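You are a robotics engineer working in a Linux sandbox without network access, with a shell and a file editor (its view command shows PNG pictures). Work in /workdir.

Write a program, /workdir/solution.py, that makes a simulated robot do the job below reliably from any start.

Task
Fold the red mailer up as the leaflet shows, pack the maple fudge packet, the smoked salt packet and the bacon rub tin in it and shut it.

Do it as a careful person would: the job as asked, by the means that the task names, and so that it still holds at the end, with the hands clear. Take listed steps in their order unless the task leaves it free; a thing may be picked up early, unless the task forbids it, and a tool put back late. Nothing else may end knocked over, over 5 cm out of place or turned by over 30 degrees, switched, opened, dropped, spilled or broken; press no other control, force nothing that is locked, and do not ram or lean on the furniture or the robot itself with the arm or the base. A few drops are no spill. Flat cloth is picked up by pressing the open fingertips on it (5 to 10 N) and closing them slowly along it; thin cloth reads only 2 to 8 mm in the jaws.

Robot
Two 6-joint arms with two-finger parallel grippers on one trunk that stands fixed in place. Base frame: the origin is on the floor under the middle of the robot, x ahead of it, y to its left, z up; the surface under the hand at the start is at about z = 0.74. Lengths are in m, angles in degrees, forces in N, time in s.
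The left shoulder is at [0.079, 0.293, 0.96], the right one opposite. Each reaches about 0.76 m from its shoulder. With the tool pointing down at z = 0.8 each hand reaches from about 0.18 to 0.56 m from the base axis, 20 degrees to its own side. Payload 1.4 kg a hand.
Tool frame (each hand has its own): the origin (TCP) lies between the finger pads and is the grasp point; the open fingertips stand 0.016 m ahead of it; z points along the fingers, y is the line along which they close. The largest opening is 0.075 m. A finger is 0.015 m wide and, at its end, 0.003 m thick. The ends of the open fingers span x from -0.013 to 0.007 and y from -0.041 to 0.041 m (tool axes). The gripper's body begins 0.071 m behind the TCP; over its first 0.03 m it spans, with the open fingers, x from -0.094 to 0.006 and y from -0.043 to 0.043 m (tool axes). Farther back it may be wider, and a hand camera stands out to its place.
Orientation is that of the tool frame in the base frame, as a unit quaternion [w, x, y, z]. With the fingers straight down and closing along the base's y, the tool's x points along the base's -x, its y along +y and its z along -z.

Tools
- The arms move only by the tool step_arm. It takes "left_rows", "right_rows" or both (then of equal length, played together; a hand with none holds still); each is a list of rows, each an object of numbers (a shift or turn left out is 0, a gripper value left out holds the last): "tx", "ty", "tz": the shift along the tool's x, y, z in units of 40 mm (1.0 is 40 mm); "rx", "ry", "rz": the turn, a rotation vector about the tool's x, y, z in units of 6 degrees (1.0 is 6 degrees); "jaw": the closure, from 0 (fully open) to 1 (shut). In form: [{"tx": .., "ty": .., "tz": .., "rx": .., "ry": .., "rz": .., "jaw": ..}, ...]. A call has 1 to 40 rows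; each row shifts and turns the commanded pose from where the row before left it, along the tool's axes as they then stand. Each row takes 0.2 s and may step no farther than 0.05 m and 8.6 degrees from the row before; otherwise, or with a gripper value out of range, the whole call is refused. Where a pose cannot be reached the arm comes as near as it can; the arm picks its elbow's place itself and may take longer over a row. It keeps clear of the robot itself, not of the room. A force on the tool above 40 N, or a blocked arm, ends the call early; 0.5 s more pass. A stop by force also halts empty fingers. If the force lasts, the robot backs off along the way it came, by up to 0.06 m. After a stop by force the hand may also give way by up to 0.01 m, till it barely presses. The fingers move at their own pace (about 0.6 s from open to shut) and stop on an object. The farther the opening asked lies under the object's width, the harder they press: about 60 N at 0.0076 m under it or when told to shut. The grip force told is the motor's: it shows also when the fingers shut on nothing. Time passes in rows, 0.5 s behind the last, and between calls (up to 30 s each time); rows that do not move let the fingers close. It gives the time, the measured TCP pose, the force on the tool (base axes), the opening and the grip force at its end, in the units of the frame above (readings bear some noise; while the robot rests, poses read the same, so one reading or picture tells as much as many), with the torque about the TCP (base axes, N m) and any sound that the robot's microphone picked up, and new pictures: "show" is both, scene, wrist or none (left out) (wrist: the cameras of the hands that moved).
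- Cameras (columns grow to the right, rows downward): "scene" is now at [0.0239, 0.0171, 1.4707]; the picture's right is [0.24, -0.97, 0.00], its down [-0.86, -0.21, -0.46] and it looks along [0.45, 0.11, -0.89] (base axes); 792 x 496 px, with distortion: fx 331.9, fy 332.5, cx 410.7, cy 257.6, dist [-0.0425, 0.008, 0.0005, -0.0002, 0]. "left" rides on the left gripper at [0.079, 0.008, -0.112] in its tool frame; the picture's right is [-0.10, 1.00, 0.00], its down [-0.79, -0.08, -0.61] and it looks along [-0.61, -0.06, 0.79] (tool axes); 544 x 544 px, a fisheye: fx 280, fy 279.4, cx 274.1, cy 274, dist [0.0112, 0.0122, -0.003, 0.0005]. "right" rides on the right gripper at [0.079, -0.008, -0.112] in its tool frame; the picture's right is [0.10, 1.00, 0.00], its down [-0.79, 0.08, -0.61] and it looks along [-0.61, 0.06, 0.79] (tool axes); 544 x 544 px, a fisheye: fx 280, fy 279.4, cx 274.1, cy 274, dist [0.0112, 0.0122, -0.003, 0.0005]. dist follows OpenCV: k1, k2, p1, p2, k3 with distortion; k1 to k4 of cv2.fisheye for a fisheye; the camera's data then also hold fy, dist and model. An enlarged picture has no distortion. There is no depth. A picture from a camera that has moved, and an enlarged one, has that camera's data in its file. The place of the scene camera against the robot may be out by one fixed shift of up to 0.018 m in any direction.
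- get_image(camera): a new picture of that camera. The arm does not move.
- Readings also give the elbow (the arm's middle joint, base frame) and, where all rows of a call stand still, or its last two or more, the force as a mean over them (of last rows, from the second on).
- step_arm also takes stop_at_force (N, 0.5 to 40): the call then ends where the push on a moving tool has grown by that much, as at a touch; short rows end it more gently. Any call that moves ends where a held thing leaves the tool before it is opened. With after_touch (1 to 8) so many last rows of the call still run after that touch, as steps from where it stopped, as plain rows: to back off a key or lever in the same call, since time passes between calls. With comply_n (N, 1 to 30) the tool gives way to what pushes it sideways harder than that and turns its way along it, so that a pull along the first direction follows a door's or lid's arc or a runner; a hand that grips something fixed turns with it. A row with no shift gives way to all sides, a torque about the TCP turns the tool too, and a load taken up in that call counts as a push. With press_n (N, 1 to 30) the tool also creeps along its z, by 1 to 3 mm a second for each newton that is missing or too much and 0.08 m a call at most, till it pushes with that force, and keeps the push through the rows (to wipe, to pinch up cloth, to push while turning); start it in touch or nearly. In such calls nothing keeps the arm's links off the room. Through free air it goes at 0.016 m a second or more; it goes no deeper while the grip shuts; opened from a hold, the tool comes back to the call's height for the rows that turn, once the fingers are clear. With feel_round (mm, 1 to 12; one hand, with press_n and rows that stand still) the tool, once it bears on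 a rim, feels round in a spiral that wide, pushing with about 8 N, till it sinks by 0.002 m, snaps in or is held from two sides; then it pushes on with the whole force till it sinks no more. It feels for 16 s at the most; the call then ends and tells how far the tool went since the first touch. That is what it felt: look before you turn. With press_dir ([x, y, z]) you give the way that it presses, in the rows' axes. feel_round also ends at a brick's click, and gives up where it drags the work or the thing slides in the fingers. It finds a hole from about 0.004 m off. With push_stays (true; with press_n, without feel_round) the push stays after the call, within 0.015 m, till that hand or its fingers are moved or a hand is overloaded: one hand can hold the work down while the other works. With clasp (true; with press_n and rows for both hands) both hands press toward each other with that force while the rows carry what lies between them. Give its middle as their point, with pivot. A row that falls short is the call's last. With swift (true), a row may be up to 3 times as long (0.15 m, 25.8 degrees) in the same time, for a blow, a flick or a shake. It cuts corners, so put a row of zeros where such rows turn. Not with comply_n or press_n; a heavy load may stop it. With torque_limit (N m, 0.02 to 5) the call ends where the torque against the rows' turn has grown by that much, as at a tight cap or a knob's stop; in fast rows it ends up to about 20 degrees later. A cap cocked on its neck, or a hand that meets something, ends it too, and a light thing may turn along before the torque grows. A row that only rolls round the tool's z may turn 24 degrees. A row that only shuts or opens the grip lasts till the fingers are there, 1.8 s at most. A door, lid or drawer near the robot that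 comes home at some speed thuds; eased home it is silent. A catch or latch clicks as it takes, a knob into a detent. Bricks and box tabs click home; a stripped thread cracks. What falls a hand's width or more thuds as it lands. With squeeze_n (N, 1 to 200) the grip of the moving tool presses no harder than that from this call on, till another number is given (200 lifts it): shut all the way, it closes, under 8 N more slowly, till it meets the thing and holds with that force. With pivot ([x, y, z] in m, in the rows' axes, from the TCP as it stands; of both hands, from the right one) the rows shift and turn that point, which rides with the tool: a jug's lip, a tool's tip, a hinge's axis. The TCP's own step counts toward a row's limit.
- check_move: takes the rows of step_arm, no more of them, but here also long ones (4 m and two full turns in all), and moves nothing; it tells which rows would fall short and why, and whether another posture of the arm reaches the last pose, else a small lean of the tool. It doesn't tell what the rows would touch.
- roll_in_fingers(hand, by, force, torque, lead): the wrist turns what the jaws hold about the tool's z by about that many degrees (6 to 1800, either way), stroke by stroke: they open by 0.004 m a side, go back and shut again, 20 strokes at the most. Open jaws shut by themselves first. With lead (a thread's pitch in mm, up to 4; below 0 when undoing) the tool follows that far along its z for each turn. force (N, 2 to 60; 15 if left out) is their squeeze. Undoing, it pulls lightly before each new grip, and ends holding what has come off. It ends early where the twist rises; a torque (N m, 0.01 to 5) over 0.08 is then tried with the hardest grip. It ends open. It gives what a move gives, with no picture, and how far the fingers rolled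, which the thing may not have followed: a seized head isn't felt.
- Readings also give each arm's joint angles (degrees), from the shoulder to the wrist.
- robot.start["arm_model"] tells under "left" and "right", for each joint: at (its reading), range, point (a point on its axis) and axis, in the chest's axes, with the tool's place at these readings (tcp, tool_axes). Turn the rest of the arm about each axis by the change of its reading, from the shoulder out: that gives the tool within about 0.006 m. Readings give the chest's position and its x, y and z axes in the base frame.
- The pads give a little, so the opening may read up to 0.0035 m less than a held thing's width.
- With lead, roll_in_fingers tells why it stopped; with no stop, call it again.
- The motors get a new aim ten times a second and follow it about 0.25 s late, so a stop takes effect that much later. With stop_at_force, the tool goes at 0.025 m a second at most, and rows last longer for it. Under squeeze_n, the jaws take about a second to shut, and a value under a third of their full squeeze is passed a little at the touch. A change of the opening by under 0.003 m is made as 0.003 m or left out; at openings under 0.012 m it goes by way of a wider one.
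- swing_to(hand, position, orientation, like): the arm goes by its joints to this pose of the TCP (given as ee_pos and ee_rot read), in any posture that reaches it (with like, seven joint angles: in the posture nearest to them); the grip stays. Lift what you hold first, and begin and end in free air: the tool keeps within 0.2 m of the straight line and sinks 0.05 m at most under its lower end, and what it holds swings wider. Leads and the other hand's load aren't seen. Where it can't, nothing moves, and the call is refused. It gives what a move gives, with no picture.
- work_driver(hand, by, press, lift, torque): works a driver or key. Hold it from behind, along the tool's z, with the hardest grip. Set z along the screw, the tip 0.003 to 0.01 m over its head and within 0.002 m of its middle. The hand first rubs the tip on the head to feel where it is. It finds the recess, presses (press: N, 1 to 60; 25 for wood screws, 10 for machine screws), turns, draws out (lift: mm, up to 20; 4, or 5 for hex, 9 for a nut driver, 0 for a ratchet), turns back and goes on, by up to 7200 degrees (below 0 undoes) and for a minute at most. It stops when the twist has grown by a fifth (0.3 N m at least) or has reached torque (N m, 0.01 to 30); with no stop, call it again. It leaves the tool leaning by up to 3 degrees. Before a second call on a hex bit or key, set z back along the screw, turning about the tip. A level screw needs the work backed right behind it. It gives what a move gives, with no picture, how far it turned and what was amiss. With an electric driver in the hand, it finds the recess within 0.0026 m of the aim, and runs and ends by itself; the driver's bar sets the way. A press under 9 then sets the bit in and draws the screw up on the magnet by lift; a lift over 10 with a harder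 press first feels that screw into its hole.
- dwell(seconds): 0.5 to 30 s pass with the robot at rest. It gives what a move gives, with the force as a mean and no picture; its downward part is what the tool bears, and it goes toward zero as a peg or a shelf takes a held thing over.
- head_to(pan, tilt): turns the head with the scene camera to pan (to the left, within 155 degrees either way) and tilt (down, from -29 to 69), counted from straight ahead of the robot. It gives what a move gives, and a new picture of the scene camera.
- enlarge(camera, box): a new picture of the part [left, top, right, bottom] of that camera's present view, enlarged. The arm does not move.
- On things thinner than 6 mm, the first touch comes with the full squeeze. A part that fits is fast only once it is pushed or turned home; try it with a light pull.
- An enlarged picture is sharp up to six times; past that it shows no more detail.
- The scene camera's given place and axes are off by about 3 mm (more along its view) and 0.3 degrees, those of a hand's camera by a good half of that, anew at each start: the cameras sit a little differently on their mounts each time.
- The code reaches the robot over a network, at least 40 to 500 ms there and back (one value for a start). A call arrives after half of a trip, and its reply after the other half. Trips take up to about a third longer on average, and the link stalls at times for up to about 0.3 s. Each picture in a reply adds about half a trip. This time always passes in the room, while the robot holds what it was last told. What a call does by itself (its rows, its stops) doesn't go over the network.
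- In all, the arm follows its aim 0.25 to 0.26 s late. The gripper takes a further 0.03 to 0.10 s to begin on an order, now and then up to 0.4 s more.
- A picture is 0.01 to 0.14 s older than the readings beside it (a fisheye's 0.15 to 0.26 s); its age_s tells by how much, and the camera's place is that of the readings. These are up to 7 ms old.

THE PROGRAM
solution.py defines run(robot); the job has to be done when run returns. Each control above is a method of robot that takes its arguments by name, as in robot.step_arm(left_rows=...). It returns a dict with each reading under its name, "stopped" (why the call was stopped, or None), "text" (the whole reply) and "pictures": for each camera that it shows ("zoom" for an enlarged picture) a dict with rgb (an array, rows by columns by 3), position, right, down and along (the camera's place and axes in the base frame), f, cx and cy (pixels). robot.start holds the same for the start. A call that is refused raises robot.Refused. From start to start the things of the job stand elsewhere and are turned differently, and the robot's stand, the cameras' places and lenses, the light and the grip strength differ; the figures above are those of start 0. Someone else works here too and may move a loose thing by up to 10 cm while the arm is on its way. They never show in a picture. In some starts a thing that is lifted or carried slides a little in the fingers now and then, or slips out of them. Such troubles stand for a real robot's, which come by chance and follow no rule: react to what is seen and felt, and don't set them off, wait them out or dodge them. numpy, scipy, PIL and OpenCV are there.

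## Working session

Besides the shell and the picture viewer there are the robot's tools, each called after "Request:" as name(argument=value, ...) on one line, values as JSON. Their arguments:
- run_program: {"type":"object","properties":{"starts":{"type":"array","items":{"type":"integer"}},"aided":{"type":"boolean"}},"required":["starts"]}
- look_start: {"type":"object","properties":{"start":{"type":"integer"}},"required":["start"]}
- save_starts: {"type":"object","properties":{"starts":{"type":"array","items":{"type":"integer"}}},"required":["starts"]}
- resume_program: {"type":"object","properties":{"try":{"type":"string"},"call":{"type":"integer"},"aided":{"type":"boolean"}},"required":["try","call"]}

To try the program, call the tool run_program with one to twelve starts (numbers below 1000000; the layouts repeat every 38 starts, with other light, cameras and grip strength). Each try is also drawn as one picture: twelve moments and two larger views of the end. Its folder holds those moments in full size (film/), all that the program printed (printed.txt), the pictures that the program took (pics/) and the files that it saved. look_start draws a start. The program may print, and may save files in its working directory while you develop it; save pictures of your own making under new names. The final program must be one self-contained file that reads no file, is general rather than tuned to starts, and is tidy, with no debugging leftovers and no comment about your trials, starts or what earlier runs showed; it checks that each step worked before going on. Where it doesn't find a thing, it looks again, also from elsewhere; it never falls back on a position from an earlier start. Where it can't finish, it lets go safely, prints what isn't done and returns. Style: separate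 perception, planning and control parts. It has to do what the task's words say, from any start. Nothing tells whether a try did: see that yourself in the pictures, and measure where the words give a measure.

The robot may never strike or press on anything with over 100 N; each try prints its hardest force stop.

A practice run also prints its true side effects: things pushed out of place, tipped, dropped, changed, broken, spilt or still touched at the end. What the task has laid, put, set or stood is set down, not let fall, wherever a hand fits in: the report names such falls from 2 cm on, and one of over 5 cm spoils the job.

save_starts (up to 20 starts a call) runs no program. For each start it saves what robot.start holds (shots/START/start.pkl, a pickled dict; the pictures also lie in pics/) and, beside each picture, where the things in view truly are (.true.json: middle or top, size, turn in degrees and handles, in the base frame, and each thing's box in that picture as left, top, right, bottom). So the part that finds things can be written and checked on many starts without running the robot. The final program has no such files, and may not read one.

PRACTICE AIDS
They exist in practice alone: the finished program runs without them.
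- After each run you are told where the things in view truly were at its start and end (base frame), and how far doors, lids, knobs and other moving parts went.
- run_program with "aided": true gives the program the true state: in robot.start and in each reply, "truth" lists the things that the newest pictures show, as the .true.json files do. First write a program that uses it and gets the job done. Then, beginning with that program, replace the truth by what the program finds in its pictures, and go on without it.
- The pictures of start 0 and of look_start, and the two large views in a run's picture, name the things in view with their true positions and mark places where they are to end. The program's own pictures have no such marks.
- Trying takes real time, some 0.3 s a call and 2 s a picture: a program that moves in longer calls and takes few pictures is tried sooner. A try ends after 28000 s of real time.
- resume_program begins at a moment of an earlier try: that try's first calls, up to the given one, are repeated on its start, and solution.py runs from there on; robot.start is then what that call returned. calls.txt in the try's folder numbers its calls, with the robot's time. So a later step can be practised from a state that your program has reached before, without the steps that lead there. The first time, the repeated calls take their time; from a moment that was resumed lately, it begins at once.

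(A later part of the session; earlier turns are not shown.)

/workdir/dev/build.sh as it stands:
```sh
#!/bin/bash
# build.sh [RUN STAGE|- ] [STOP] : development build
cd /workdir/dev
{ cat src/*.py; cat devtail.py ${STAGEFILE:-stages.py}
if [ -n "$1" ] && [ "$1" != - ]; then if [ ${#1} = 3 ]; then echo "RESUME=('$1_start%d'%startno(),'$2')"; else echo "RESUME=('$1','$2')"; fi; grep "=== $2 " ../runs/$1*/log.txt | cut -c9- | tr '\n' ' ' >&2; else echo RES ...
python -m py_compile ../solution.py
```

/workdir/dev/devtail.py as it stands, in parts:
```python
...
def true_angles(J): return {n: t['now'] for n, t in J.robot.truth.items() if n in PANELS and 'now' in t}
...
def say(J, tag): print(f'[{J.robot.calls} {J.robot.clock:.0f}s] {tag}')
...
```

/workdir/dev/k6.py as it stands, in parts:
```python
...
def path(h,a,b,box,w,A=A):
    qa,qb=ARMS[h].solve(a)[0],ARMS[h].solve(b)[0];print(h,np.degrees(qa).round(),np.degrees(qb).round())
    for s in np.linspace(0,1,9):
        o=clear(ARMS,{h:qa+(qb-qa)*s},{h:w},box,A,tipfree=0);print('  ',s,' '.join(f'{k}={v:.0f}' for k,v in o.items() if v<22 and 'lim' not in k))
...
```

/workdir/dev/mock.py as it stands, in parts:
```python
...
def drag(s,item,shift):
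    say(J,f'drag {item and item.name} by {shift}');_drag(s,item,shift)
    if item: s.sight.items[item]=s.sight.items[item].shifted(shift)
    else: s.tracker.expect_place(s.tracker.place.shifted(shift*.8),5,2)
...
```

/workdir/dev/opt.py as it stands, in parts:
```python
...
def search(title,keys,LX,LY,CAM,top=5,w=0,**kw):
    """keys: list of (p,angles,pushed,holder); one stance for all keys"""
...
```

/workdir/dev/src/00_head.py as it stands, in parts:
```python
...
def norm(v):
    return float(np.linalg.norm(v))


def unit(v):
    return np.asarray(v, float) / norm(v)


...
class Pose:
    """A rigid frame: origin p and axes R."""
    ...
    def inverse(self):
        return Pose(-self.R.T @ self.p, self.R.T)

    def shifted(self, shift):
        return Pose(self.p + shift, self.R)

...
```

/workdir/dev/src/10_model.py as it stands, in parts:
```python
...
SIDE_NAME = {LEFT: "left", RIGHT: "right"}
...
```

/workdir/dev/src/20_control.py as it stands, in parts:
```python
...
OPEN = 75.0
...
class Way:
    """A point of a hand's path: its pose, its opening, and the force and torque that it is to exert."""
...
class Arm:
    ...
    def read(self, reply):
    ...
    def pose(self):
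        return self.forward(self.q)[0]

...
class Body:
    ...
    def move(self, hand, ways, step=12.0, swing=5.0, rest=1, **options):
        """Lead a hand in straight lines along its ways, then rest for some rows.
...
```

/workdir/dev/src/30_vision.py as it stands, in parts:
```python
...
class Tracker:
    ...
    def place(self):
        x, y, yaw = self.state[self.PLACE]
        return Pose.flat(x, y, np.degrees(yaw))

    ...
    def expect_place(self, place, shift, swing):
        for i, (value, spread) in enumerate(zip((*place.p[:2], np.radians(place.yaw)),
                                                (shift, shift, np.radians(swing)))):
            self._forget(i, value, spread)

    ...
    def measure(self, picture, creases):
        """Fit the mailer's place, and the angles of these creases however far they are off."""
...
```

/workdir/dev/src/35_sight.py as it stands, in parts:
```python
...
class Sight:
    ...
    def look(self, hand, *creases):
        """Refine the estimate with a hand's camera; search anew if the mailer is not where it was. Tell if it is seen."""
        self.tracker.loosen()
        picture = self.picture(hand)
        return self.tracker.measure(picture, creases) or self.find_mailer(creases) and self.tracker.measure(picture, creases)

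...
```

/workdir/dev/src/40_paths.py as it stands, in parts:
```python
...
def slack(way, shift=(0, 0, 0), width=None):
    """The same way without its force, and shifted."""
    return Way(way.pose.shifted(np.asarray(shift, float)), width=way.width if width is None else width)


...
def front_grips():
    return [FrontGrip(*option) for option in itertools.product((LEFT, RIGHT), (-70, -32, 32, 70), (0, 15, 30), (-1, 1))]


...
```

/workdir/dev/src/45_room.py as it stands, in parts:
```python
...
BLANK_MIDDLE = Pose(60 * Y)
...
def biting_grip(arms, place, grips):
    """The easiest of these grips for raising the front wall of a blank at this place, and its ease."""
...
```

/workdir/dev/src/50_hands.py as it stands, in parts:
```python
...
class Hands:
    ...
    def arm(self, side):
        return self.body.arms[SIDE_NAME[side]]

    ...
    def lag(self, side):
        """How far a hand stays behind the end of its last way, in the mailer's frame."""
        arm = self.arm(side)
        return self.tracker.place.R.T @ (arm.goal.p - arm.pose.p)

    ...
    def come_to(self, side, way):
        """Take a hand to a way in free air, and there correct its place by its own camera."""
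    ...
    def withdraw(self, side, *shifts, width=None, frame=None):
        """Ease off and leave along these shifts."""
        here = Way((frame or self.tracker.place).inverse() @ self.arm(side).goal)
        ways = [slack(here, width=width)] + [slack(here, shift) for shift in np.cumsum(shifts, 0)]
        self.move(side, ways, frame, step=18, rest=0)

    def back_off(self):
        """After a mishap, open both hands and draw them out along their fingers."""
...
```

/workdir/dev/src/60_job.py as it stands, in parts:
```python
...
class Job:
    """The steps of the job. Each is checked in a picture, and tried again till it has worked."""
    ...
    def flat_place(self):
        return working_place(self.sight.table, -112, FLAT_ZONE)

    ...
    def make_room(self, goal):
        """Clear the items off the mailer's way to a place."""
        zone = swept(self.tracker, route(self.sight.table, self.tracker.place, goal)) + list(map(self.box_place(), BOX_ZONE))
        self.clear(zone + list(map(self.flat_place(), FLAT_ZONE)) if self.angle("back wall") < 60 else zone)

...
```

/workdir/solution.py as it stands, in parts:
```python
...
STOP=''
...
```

Request:
resume_program(try="069_start600", call=54, aided=true)

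```text
start 600: the program ran to its end; ended at 139 s after 17 calls; force stops 0; side effects: none; picture: runs/072_start600/film.png
truly, at the start (base frame, m): red mailer middle [0.34, 0.01, 0.741], turned -165.0 degrees; maple fudge packet middle [0.41, 0.182, 0.749], turned 19.0 degrees; red mailer inside top [0.341, 0.006, 0.743], turned -165.0 degrees; smoked salt packet middle [0.31, 0.228, 0.749], turned 86.0 degrees; bacon rub tin middle [0.281, -0.386, 0.749], turned -48.0 degrees; red mailer front wall middle [0.318, 0.095, 0.741], turned to 0.0 degrees (shut 90.0, open 0.0); red mailer right back ear middle [0.247, -0.105, 0.741], turned to 0.0 degrees (shut 90.0, open 0.0); red mailer right outer wall middle [0.215, -0.024, 0.741], turned to -0.0 degrees (shut 90.0, open 0.0); red mailer right front ear middle [0.202, 0.063, 0.741], turned to -0.0 degrees (shut 90.0, open 0.0); red mailer left front ear middle [0.434, 0.125, 0.741], turned to -0.0 degrees (shut 90.0, open 0.0); red mailer right wall top middle [0.181, -0.033, 0.741], turned to -0.0 degrees (shut 90.0, open 0.0); red mailer back wall middle [0.363, -0.075, 0.741], turned to -0.0 degrees (shut 90.0, open 0.0); red mailer right inner wall middle [0.148, -0.042, 0.741], turned to -0.0 degrees (shut 90.0, open 0.0); red mailer right lid wing middle [0.279, -0.187, 0.741], turned to 0.0 degrees (shut 90.0, open 0.0); red mailer lid middle [0.386, -0.158, 0.741], turned to -0.0 degrees (shut 90.0, open 0.0); red mailer left outer wall middle [0.466, 0.044, 0.741], turned to -0.0 degrees (shut 90.0, open 0.0)
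truly, at the end (base frame, m): red mailer middle [0.343, 0.005, 0.742], turned -165.0 degrees; maple fudge packet middle [0.454, 0.352, 0.749], turned -1.0 degrees; red mailer inside top [0.344, 0.001, 0.743], turned -165.0 degrees; smoked salt packet middle [0.363, 0.342, 0.749], turned 129.0 degrees; bacon rub tin middle [0.281, -0.386, 0.749], turned -48.0 degrees; red mailer front wall middle [0.32, 0.09, 0.742], turned to 0.1 degrees (shut 90.0, open 0.0); red mailer left front ear middle [0.436, 0.12, 0.742], turned to 0.1 degrees (shut 90.0, open 0.0); red mailer left outer wall middle [0.468, 0.039, 0.742], turned to 0.2 degrees (shut 90.0, open 0.0); red mailer right front ear middle [0.204, 0.057, 0.742], turned to 0.0 degrees (shut 90.0, open 0.0); red mailer left wall top middle [0.502, 0.048, 0.742], turned to -0.0 degrees (shut 90.0, open 0.0); red mailer back wall middle [0.366, -0.08, 0.742], turned to -0.0 degrees (shut 90.0, open 0.0); red mailer right outer wall middle [0.217, -0.029, 0.742], turned to 0.2 degrees (shut 90.0, open 0.0); red mailer left inner wall middle [0.535, 0.057, 0.742], turned to -0.0 degrees (shut 90.0, open 0.0); red mailer left back ear middle [0.481, -0.047, 0.742], turned to 0.2 degrees (shut 90.0, open 0.0); red mailer right wall top middle [0.184, -0.038, 0.742], turned to -0.1 degrees (shut 90.0, open 0.0); red mailer right back ear middle [0.25, -0.11, 0.742], turned to 0.0 degrees (shut 90.0, open 0.0)
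truly, parts that move: red mailer front wall turns from 90 (shut) to 0 (open) degrees: 0 at the start, -0.1 to 0.4 on the way, 0.1 at the end; red mailer right back ear turns from 90 (shut) to 0 (open) degrees: 0 at the start, 0 to 0 on the way, 0 at the end; red mailer right outer wall turns from 90 (shut) to 0 (open) degrees: -0 at the start, -0 to 0.3 on the way, 0.2 at the end; red mailer right front ear turns from 90 (shut) to 0 (open) degrees: -0 at the start, -0 to -0 on the way, 0 at the end; red mailer left front ear turns from 90 (shut) to 0 (open) degrees: -0 at the start, -0 to 0.1 on the way, 0.1 at the end; red mailer right wall top turns from 90 (shut) to 0 (open) degrees: -0 at the start, -0.1 to -0 on the way, -0.1 at the end; red mailer back wall turns from 90 (shut) to 0 (open) degrees: -0 at the start, -0 to -0 on the way, -0 at the end; red mailer right inner wall turns from 90 (shut) to 0 (open) degrees: -0 at the start, -0 to -0 on the way, -0 at the end
```

Request:
resume_program(try="069_start600", call=54, aided=true)

```text
start 600: the program ran to its end; ended at 138 s after 17 calls; force stops 0; side effects: none; picture: runs/073_start600/film.png
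truly, at the start (base frame, m): red mailer middle [0.34, 0.01, 0.741], turned -165.0 degrees; maple fudge packet middle [0.41, 0.182, 0.749], turned 19.0 degrees; red mailer inside top [0.341, 0.006, 0.743], turned -165.0 degrees; smoked salt packet middle [0.31, 0.228, 0.749], turned 86.0 degrees; bacon rub tin middle [0.281, -0.386, 0.749], turned -48.0 degrees; red mailer front wall middle [0.318, 0.095, 0.741], turned to 0.0 degrees (shut 90.0, open 0.0); red mailer right back ear middle [0.247, -0.105, 0.741], turned to 0.0 degrees (shut 90.0, open 0.0); red mailer right outer wall middle [0.215, -0.024, 0.741], turned to -0.0 degrees (shut 90.0, open 0.0); red mailer right front ear middle [0.202, 0.063, 0.741], turned to -0.0 degrees (shut 90.0, open 0.0); red mailer left front ear middle [0.434, 0.125, 0.741], turned to -0.0 degrees (shut 90.0, open 0.0); red mailer right wall top middle [0.181, -0.033, 0.741], turned to -0.0 degrees (shut 90.0, open 0.0); red mailer back wall middle [0.363, -0.075, 0.741], turned to -0.0 degrees (shut 90.0, open 0.0); red mailer right inner wall middle [0.148, -0.042, 0.741], turned to -0.0 degrees (shut 90.0, open 0.0); red mailer right lid wing middle [0.279, -0.187, 0.741], turned to 0.0 degrees (shut 90.0, open 0.0); red mailer lid middle [0.386, -0.158, 0.741], turned to -0.0 degrees (shut 90.0, open 0.0); red mailer left outer wall middle [0.466, 0.044, 0.741], turned to -0.0 degrees (shut 90.0, open 0.0)
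truly, at the end (base frame, m): red mailer middle [0.341, -0.011, 0.742], turned -166.0 degrees; maple fudge packet middle [0.454, 0.352, 0.749], turned -1.0 degrees; red mailer inside top [0.342, -0.015, 0.743], turned -166.0 degrees; smoked salt packet middle [0.363, 0.342, 0.749], turned 129.0 degrees; bacon rub tin middle [0.281, -0.386, 0.749], turned -48.0 degrees; red mailer front wall middle [0.32, 0.074, 0.745], turned to 7.1 degrees (shut 90.0, open 0.0); red mailer left front ear middle [0.436, 0.102, 0.745], turned to 0.2 degrees (shut 90.0, open 0.0); red mailer left outer wall middle [0.467, 0.021, 0.742], turned to 0.3 degrees (shut 90.0, open 0.0); red mailer right front ear middle [0.203, 0.044, 0.745], turned to 0.0 degrees (shut 90.0, open 0.0); red mailer left wall top middle [0.501, 0.029, 0.742], turned to -0.0 degrees (shut 90.0, open 0.0); red mailer back wall middle [0.362, -0.096, 0.742], turned to -0.0 degrees (shut 90.0, open 0.0); red mailer right outer wall middle [0.215, -0.042, 0.742], turned to 0.1 degrees (shut 90.0, open 0.0); red mailer left inner wall middle [0.534, 0.038, 0.742], turned to -0.0 degrees (shut 90.0, open 0.0); red mailer left back ear middle [0.478, -0.066, 0.742], turned to 0.0 degrees (shut 90.0, open 0.0); red mailer right wall top middle [0.181, -0.051, 0.742], turned to -0.1 degrees (shut 90.0, open 0.0); red mailer right back ear middle [0.245, -0.124, 0.742], turned to 0.1 degrees (shut 90.0, open 0.0)
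truly, parts that move: red mailer front wall turns from 90 (shut) to 0 (open) degrees: 0 at the start, -0.1 to 27.2 on the way, 7.1 at the end; red mailer right back ear turns from 90 (shut) to 0 (open) degrees: 0 at the start, 0 to 0.1 on the way, 0.1 at the end; red mailer right outer wall turns from 90 (shut) to 0 (open) degrees: -0 at the start, -0 to 0.1 on the way, 0.1 at the end; red mailer right front ear turns from 90 (shut) to 0 (open) degrees: -0 at the start, -0 to -0 on the way, 0 at the end; red mailer left front ear turns from 90 (shut) to 0 (open) degrees: -0 at the start, -0 to 0.2 on the way, 0.2 at the end; red mailer right wall top turns from 90 (shut) to 0 (open) degrees: -0 at the start, -0.1 to -0 on the way, -0.1 at the end; red mailer back wall turns from 90 (shut) to 0 (open) degrees: -0 at the start, -0.1 to -0 on the way, -0 at the end; red mailer right inner wall turns from 90 (shut) to 0 (open) degrees: -0 at the start, -0 to -0 on the way, -0 at the end
```

Request:
resume_program(try="069_start600", call=54, aided=true)

```text
start 600: the program ran to its end; ended at 136 s after 17 calls; force stops 0; side effects: none; picture: runs/074_start600/film.png
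truly, at the start (base frame, m): red mailer middle [0.34, 0.01, 0.741], turned -165.0 degrees; maple fudge packet middle [0.41, 0.182, 0.749], turned 19.0 degrees; red mailer inside top [0.341, 0.006, 0.743], turned -165.0 degrees; smoked salt packet middle [0.31, 0.228, 0.749], turned 86.0 degrees; bacon rub tin middle [0.281, -0.386, 0.749], turned -48.0 degrees; red mailer front wall middle [0.318, 0.095, 0.741], turned to 0.0 degrees (shut 90.0, open 0.0); red mailer right back ear middle [0.247, -0.105, 0.741], turned to 0.0 degrees (shut 90.0, open 0.0); red mailer right outer wall middle [0.215, -0.024, 0.741], turned to -0.0 degrees (shut 90.0, open 0.0); red mailer right front ear middle [0.202, 0.063, 0.741], turned to -0.0 degrees (shut 90.0, open 0.0); red mailer left front ear middle [0.434, 0.125, 0.741], turned to -0.0 degrees (shut 90.0, open 0.0); red mailer right wall top middle [0.181, -0.033, 0.741], turned to -0.0 degrees (shut 90.0, open 0.0); red mailer back wall middle [0.363, -0.075, 0.741], turned to -0.0 degrees (shut 90.0, open 0.0); red mailer right inner wall middle [0.148, -0.042, 0.741], turned to -0.0 degrees (shut 90.0, open 0.0); red mailer right lid wing middle [0.279, -0.187, 0.741], turned to 0.0 degrees (shut 90.0, open 0.0); red mailer lid middle [0.386, -0.158, 0.741], turned to -0.0 degrees (shut 90.0, open 0.0); red mailer left outer wall middle [0.466, 0.044, 0.741], turned to -0.0 degrees (shut 90.0, open 0.0)
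truly, at the end (base frame, m): red mailer middle [0.342, -0.008, 0.742], turned -165.0 degrees; maple fudge packet middle [0.454, 0.352, 0.749], turned -1.0 degrees; red mailer inside top [0.343, -0.012, 0.743], turned -165.0 degrees; smoked salt packet middle [0.363, 0.342, 0.749], turned 129.0 degrees; bacon rub tin middle [0.281, -0.386, 0.749], turned -48.0 degrees; red mailer front wall middle [0.319, 0.077, 0.742], turned to 0.4 degrees (shut 90.0, open 0.0); red mailer left front ear middle [0.435, 0.106, 0.742], turned to 0.2 degrees (shut 90.0, open 0.0); red mailer left outer wall middle [0.467, 0.025, 0.742], turned to 0.2 degrees (shut 90.0, open 0.0); red mailer right front ear middle [0.203, 0.045, 0.742], turned to 0.0 degrees (shut 90.0, open 0.0); red mailer left wall top middle [0.501, 0.034, 0.742], turned to -0.0 degrees (shut 90.0, open 0.0); red mailer back wall middle [0.364, -0.093, 0.742], turned to -0.0 degrees (shut 90.0, open 0.0); red mailer right outer wall middle [0.216, -0.041, 0.742], turned to 0.3 degrees (shut 90.0, open 0.0); red mailer left inner wall middle [0.534, 0.043, 0.742], turned to -0.0 degrees (shut 90.0, open 0.0); red mailer left back ear middle [0.48, -0.061, 0.742], turned to 0.2 degrees (shut 90.0, open 0.0); red mailer right wall top middle [0.182, -0.05, 0.742], turned to -0.1 degrees (shut 90.0, open 0.0); red mailer right back ear middle [0.248, -0.123, 0.742], turned to 0.3 degrees (shut 90.0, open 0.0)
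truly, parts that move: red mailer front wall turns from 90 (shut) to 0 (open) degrees: 0 at the start, -0.1 to 0.8 on the way, 0.4 at the end; red mailer right back ear turns from 90 (shut) to 0 (open) degrees: 0 at the start, 0 to 0.3 on the way, 0.3 at the end; red mailer right outer wall turns from 90 (shut) to 0 (open) degrees: -0 at the start, -0 to 0.3 on the way, 0.3 at the end; red mailer right front ear turns from 90 (shut) to 0 (open) degrees: -0 at the start, -0 to -0 on the way, 0 at the end; red mailer left front ear turns from 90 (shut) to 0 (open) degrees: -0 at the start, -0 to 0.2 on the way, 0.2 at the end; red mailer right wall top turns from 90 (shut) to 0 (open) degrees: -0 at the start, -0.1 to -0 on the way, -0.1 at the end; red mailer back wall turns from 90 (shut) to 0 (open) degrees: -0 at the start, -0 to -0 on the way, -0 at the end; red mailer right inner wall turns from 90 (shut) to 0 (open) degrees: -0 at the start, -0 to -0 on the way, -0 at the end
```

Request:
resume_program(try="069_start600", call=54, aided=true)

```text
start 600: the program ran to its end; ended at 138 s after 17 calls; force stops 0; side effects: none; picture: runs/075_start600/film.png
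truly, at the start (base frame, m): red mailer middle [0.34, 0.01, 0.741], turned -165.0 degrees; maple fudge packet middle [0.41, 0.182, 0.749], turned 19.0 degrees; red mailer inside top [0.341, 0.006, 0.743], turned -165.0 degrees; smoked salt packet middle [0.31, 0.228, 0.749], turned 86.0 degrees; bacon rub tin middle [0.281, -0.386, 0.749], turned -48.0 degrees; red mailer front wall middle [0.318, 0.095, 0.741], turned to 0.0 degrees (shut 90.0, open 0.0); red mailer right back ear middle [0.247, -0.105, 0.741], turned to 0.0 degrees (shut 90.0, open 0.0); red mailer right outer wall middle [0.215, -0.024, 0.741], turned to -0.0 degrees (shut 90.0, open 0.0); red mailer right front ear middle [0.202, 0.063, 0.741], turned to -0.0 degrees (shut 90.0, open 0.0); red mailer left front ear middle [0.434, 0.125, 0.741], turned to -0.0 degrees (shut 90.0, open 0.0); red mailer right wall top middle [0.181, -0.033, 0.741], turned to -0.0 degrees (shut 90.0, open 0.0); red mailer back wall middle [0.363, -0.075, 0.741], turned to -0.0 degrees (shut 90.0, open 0.0); red mailer right inner wall middle [0.148, -0.042, 0.741], turned to -0.0 degrees (shut 90.0, open 0.0); red mailer right lid wing middle [0.279, -0.187, 0.741], turned to 0.0 degrees (shut 90.0, open 0.0); red mailer lid middle [0.386, -0.158, 0.741], turned to -0.0 degrees (shut 90.0, open 0.0); red mailer left outer wall middle [0.466, 0.044, 0.741], turned to -0.0 degrees (shut 90.0, open 0.0)
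truly, at the end (base frame, m): red mailer middle [0.341, -0.031, 0.742], turned -167.0 degrees; maple fudge packet middle [0.454, 0.352, 0.749], turned -1.0 degrees; red mailer inside top [0.342, -0.035, 0.743], turned -167.0 degrees; smoked salt packet middle [0.363, 0.342, 0.749], turned 129.0 degrees; bacon rub tin middle [0.281, -0.386, 0.749], turned -48.0 degrees; red mailer front wall middle [0.321, 0.055, 0.743], turned to 2.4 degrees (shut 90.0, open 0.0); red mailer left front ear middle [0.438, 0.081, 0.743], turned to 0.7 degrees (shut 90.0, open 0.0); red mailer left outer wall middle [0.468, -0.001, 0.742], turned to 0.3 degrees (shut 90.0, open 0.0); red mailer right front ear middle [0.205, 0.026, 0.743], turned to 0.1 degrees (shut 90.0, open 0.0); red mailer left wall top middle [0.502, 0.007, 0.742], turned to -0.1 degrees (shut 90.0, open 0.0); red mailer right outer wall middle [0.215, -0.061, 0.742], turned to 0.2 degrees (shut 90.0, open 0.0); red mailer back wall middle [0.362, -0.116, 0.742], turned to -0.1 degrees (shut 90.0, open 0.0); red mailer left inner wall middle [0.535, 0.015, 0.742], turned to -0.0 degrees (shut 90.0, open 0.0); red mailer left back ear middle [0.478, -0.087, 0.742], turned to 0.0 degrees (shut 90.0, open 0.0); red mailer right wall top middle [0.181, -0.069, 0.742], turned to -0.1 degrees (shut 90.0, open 0.0); red mailer right back ear middle [0.245, -0.143, 0.742], turned to 0.0 degrees (shut 90.0, open 0.0)
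truly, parts that move: red mailer front wall turns from 90 (shut) to 0 (open) degrees: 0 at the start, -0.1 to 2.4 on the way, 2.4 at the end; red mailer right back ear turns from 90 (shut) to 0 (open) degrees: 0 at the start, 0 to 0 on the way, 0 at the end; red mailer right outer wall turns from 90 (shut) to 0 (open) degrees: -0 at the start, -0 to 0.3 on the way, 0.2 at the end; red mailer right front ear turns from 90 (shut) to 0 (open) degrees: -0 at the start, -0 to 0.1 on the way, 0.1 at the end; red mailer left front ear turns from 90 (shut) to 0 (open) degrees: -0 at the start, -0 to 0.7 on the way, 0.7 at the end; red mailer right wall top turns from 90 (shut) to 0 (open) degrees: -0 at the start, -0.1 to -0 on the way, -0.1 at the end; red mailer back wall turns from 90 (shut) to 0 (open) degrees: -0 at the start, -0.1 to -0 on the way, -0.1 at the end; red mailer right inner wall turns from 90 (shut) to 0 (open) degrees: -0 at the start, -0 to -0 on the way, -0 at the end
```

```bash
cd /workdir/runs; for d in $(ls -d 07*| tail -5); do grep -v "MISS\|===\|end real" $d/log.txt | cut -c1-200; done
```

```text
VARIANT angles=[(1,2,3.5),(6,),(9,),(13,),(18,23,28)],n=1
ease 16
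[56 106s] bite -0.5 true -0.1 at[ 342.   12. -165.    0.]
[58 113s]    bitten 71.0 lag [-4. -7. 11.] [-4. -8. 10.] grip 14.8
[59 115s]    at 3.5 66.2 [-2. -4.  7.] -0.3 grip 9.3
[60 116s]    at 6 59.9 [ -5. -13.   8.] 1.3 grip 3.4
[61 118s]    at 9 59.0 [ -5. -13.   9.] 1.7 grip 10.9
[62 119s]    at 13 59.0 [ -5. -13.   9.] 2.0 grip 11.3
[63 120s]    at 28 59.0 [ -5. -13.  10.] 2.4 grip 11.7
[64 120s]   rolled: fw=26 at[ 342.   -3. -165.    0.] rerr[  5.  13. -10.]
[67 125s] end 6.9 true 6.2 fw=6
VARIANT lean=0
ease -637
[56 106s] bite -2.8 true -0.1 at[ 342.   12. -165.    0.]
[58 114s]    bitten 68.9 lag [ 6. -0.  9.] [ 6. -3.  9.] grip 14.8
[59 117s]    at 28 56.6 [ 3. -8. 12.] 1.2 grip 0.1
[60 117s]   rolled:  rerr[ -3.   8. -12.]
[63 122s] bite -2.2 true 0.2 
[65 129s]    bitten 69.4 lag [ 4. -2. 10.] [ 4. -4. 10.] grip 14.1
[66 132s]    at 28 58.4 [ 1. -8. 12.] 1.4 grip 0.0
[67 132s]   rolled: at[ 343.    6. -165.    0.] rerr[ -1.   8. -12.]
[70 137s] end -2.9 true 0.1 
VARIANT forward=2
ease 16
[56 106s] bite -0.5 true -0.1 at[ 342.   12. -165.    0.]
[58 113s]    bitten 70.6 lag [-5. -4. 10.] [-2. -3.  8.] grip 13.9
[59 116s]    at 28 58.6 [-4. -2. 10.] -0.0 grip 0.0
[60 116s]   rolled: 
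[63 121s] bite 2.2 true 0.7 at[ 343.    3. -165.    0.]
[65 128s]    bitten 67.3 lag [-4. -3. 10.] [-4. -1.  8.] grip 13.7
[66 131s]    at 28 59.4 [ -8. -11.  10.] 2.0 grip 7.4
[67 131s]   rolled: fw=27 at[ 341.  -10. -166.    0.] rerr[  8.  11. -10.]
[70 136s] end 8.6 true 7.1 fw=7
VARIANT angles=(4,11,19,28)
ease 16
[56 106s] bite -0.5 true -0.1 at[ 342.   12. -165.    0.]
[58 113s]    bitten 70.8 lag [-4. -7. 11.] [-3. -8. 10.] grip 14.8
[59 116s]    at 28 57.1 [ -5. -18.  11.] 2.7 grip 0.0
[60 116s]   rolled: at[ 341.    1. -165.    0.] rerr[  5.  18. -11.]
[63 120s] bite 2.0 true 0.5 
[65 128s]    bitten 69.1 lag [-6. -6. 11.] [-6. -7. 10.] grip 14.8
[66 130s]    at 28 56.9 [ -6. -15.  11.] 2.5 grip 0.1
[67 130s]   rolled: at[ 342.   -8. -165.    0.] rerr[  6.  15. -11.]
[70 135s] end 2.1 true 0.4 
VARIANT squeeze=32,near=3
ease 16
[56 106s] bite -0.5 true -0.1 at[ 342.   12. -165.    0.]
[58 113s]    bitten 55.6 lag [-5. -7. 11.] [-5. -8.  9.] grip 2.8
[59 116s]    at 28 54.4 [ -8. -21.  12.] 3.4 grip 0.0
[60 116s]   rolled: at[ 341.  -12. -165.    0.] rerr[  8.  21. -12.]
[63 121s] bite 1.9 true 0.0 
[65 128s]    bitten 56.4 lag [-9. -6. 11.] [-10.  -8.  10.] grip 7.7
[66 131s]    at 28 54.2 [-10. -18.  11.] 3.1 grip 0.1
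[67 131s]   rolled: at[ 341.  -31. -167.    0.] rerr[ 10.  18. -11.]
[70 136s] end 4.8 true 2.4 
```

```bash
cd /workdir/dev; cat > stages_bite.py <<'E'
def startno(): return int(re.search(r'start(\d+)', os.path.basename(os.getcwd())).group(1))
NOTES=True
VARIANTS = open('/workdir/dev/variants.txt').read().strip().split('\n')
def trial(J):
    hands, arms, goal = J.hands, J.body.arms, J.flat_place()
    for _ in range(5):
        try:
            J.make_room(goal)
        except Setback:
            hands.back_off(); continue
        grip, ease = biting_grip(arms, J.tracker.place, front_grips())
        shift = goal(BLANK_MIDDLE.p) - J.tracker.place(BLANK_MIDDLE.p)
        if not (ease < 9 and norm(shift) > 25): break
        hands.drag(None, 55 * unit(shift)); J.sight.measure()
    side = grip.side; origin = J.tracker.place
    J.say(f"GRIP {grip.side} {grip.x} ease {ease:.0f} R{np.round(grip.R[:, 0] * 10)} yaw {origin.yaw:.0f}")
    hands.come_to(side, slack(grip.bite(0), 90 * Z, OPEN))
    k = startno() % len(VARIANTS)
    for line in VARIANTS[k:] + VARIANTS[:k]:
        V = dict(down=21, forward=7, squeeze=18, angles=(1, 2, 3.5, 6, 9, 13, 15), near=0, rest=4, lift=5.5, ramp=2, under=8, land=-2, hold=-1, wait=0)
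        V.update(eval('dict(%s)' % line)); V = type('V', (), V)
        def bite(roll, *a, **k):
            w = grip.bite(roll, *a, **k); return Way(w.pose.shifted(-V.near * Y), w.force, w.width, w.torque)
        hands.move(side, [slack(grip.bite(0), 25 * Z, OPEN)], rest=2)
        J.sight.look(SIDE_NAME[side], "front wall")
        back = (J.tracker.place.inverse() @ origin).p[1]
        if back < -14:
            w = grip.bite(14, OPEN); w = slack(w, 25 * Y)
            hands.move(side, [slack(w, 6 * Z), w, Way(w.pose, -5 * Z), Way(w.pose, -5 * Z - 2.5 * Y), Way(w.pose.shifted(back * Y), -5 * Z - 2.5 * Y), slack(w, back * Y), slack(w, back * Y + 20 * Z)], step=8)
            J.tracker.expect_place(J.tracker.place @ Pose(back * Y), 14, 3)
            hands.move(side, [slack(grip.bite(0), 25 * Z, OPEN)], rest=2)
            J.sight.look(SIDE_NAME[side], "front wall")
        before = true_angles(J)['front wall']
        span, down, forward = 66 - V.near, V.down, V.forward
        name = SIDE_NAME[side]
        try:
            hands.move(side, [slack(bite(0), 6 * Z), bite(0), bite(0, OPEN, down, 0, V.land), bite(0, OPEN, down, forward / 2, V.land)], step=8, rest=2)
            hands.move(side, [bite(0, span + 2, down, forward, V.hold, span - V.under)], rest=V.rest, squeeze_n=V.squeeze)
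            a = f"{hands.arm(side).width:.1f} g{J.robot.last[name + '_grip_force']:.0f}"
            hands.move(side, [bite(angle, span, down, forward * (1 - angle / 40), min(V.lift, V.ramp * angle)) for angle in V.angles], swing=9)
            a += f" -> {hands.arm(side).width:.1f} g{J.robot.last[name + '_grip_force']:.0f}"
            J.robot.get_image(camera=name)
            print(f"TRIAL {line:32s} wall {before:.0f}->{true_angles(J)['front wall']:.0f} | {a} lag {hands.lag(side)}")
            release = [grip.bite(angle, width=OPEN) for angle in (12,)]
        except Blocked:
            print(f"TRIAL {line:32s} STOP")
            release = [Way(J.tracker.place.inverse() @ hands.arm(side).goal, width=OPEN)]
        hands.move(side, release + [grip.bite(2, width=OPEN)], step=20, rest=0, squeeze_n=200)
        J.tracker.expect_place(J.tracker.place @ Pose(6 * Y), 14, 3)
    hands.withdraw(side, 50 * Z)
STAGES=[('survey',Job.survey),('trial',trial)]
E
cat > variants.txt <<'E'
squeeze=18
squeeze=12
squeeze=9
squeeze=12,forward=3
squeeze=12,down=25
squeeze=12,angles=(1,2,2.5,3,3.5,4,5,6,7,8,10,12,15)
squeeze=12,under=14
squeeze=18,under=14
squeeze=12,ramp=6,lift=7
squeeze=7,forward=4
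squeeze=14,forward=0
E
STAGEFILE=stages_bite.py ./build.sh - -
```

```text
(no output)
```

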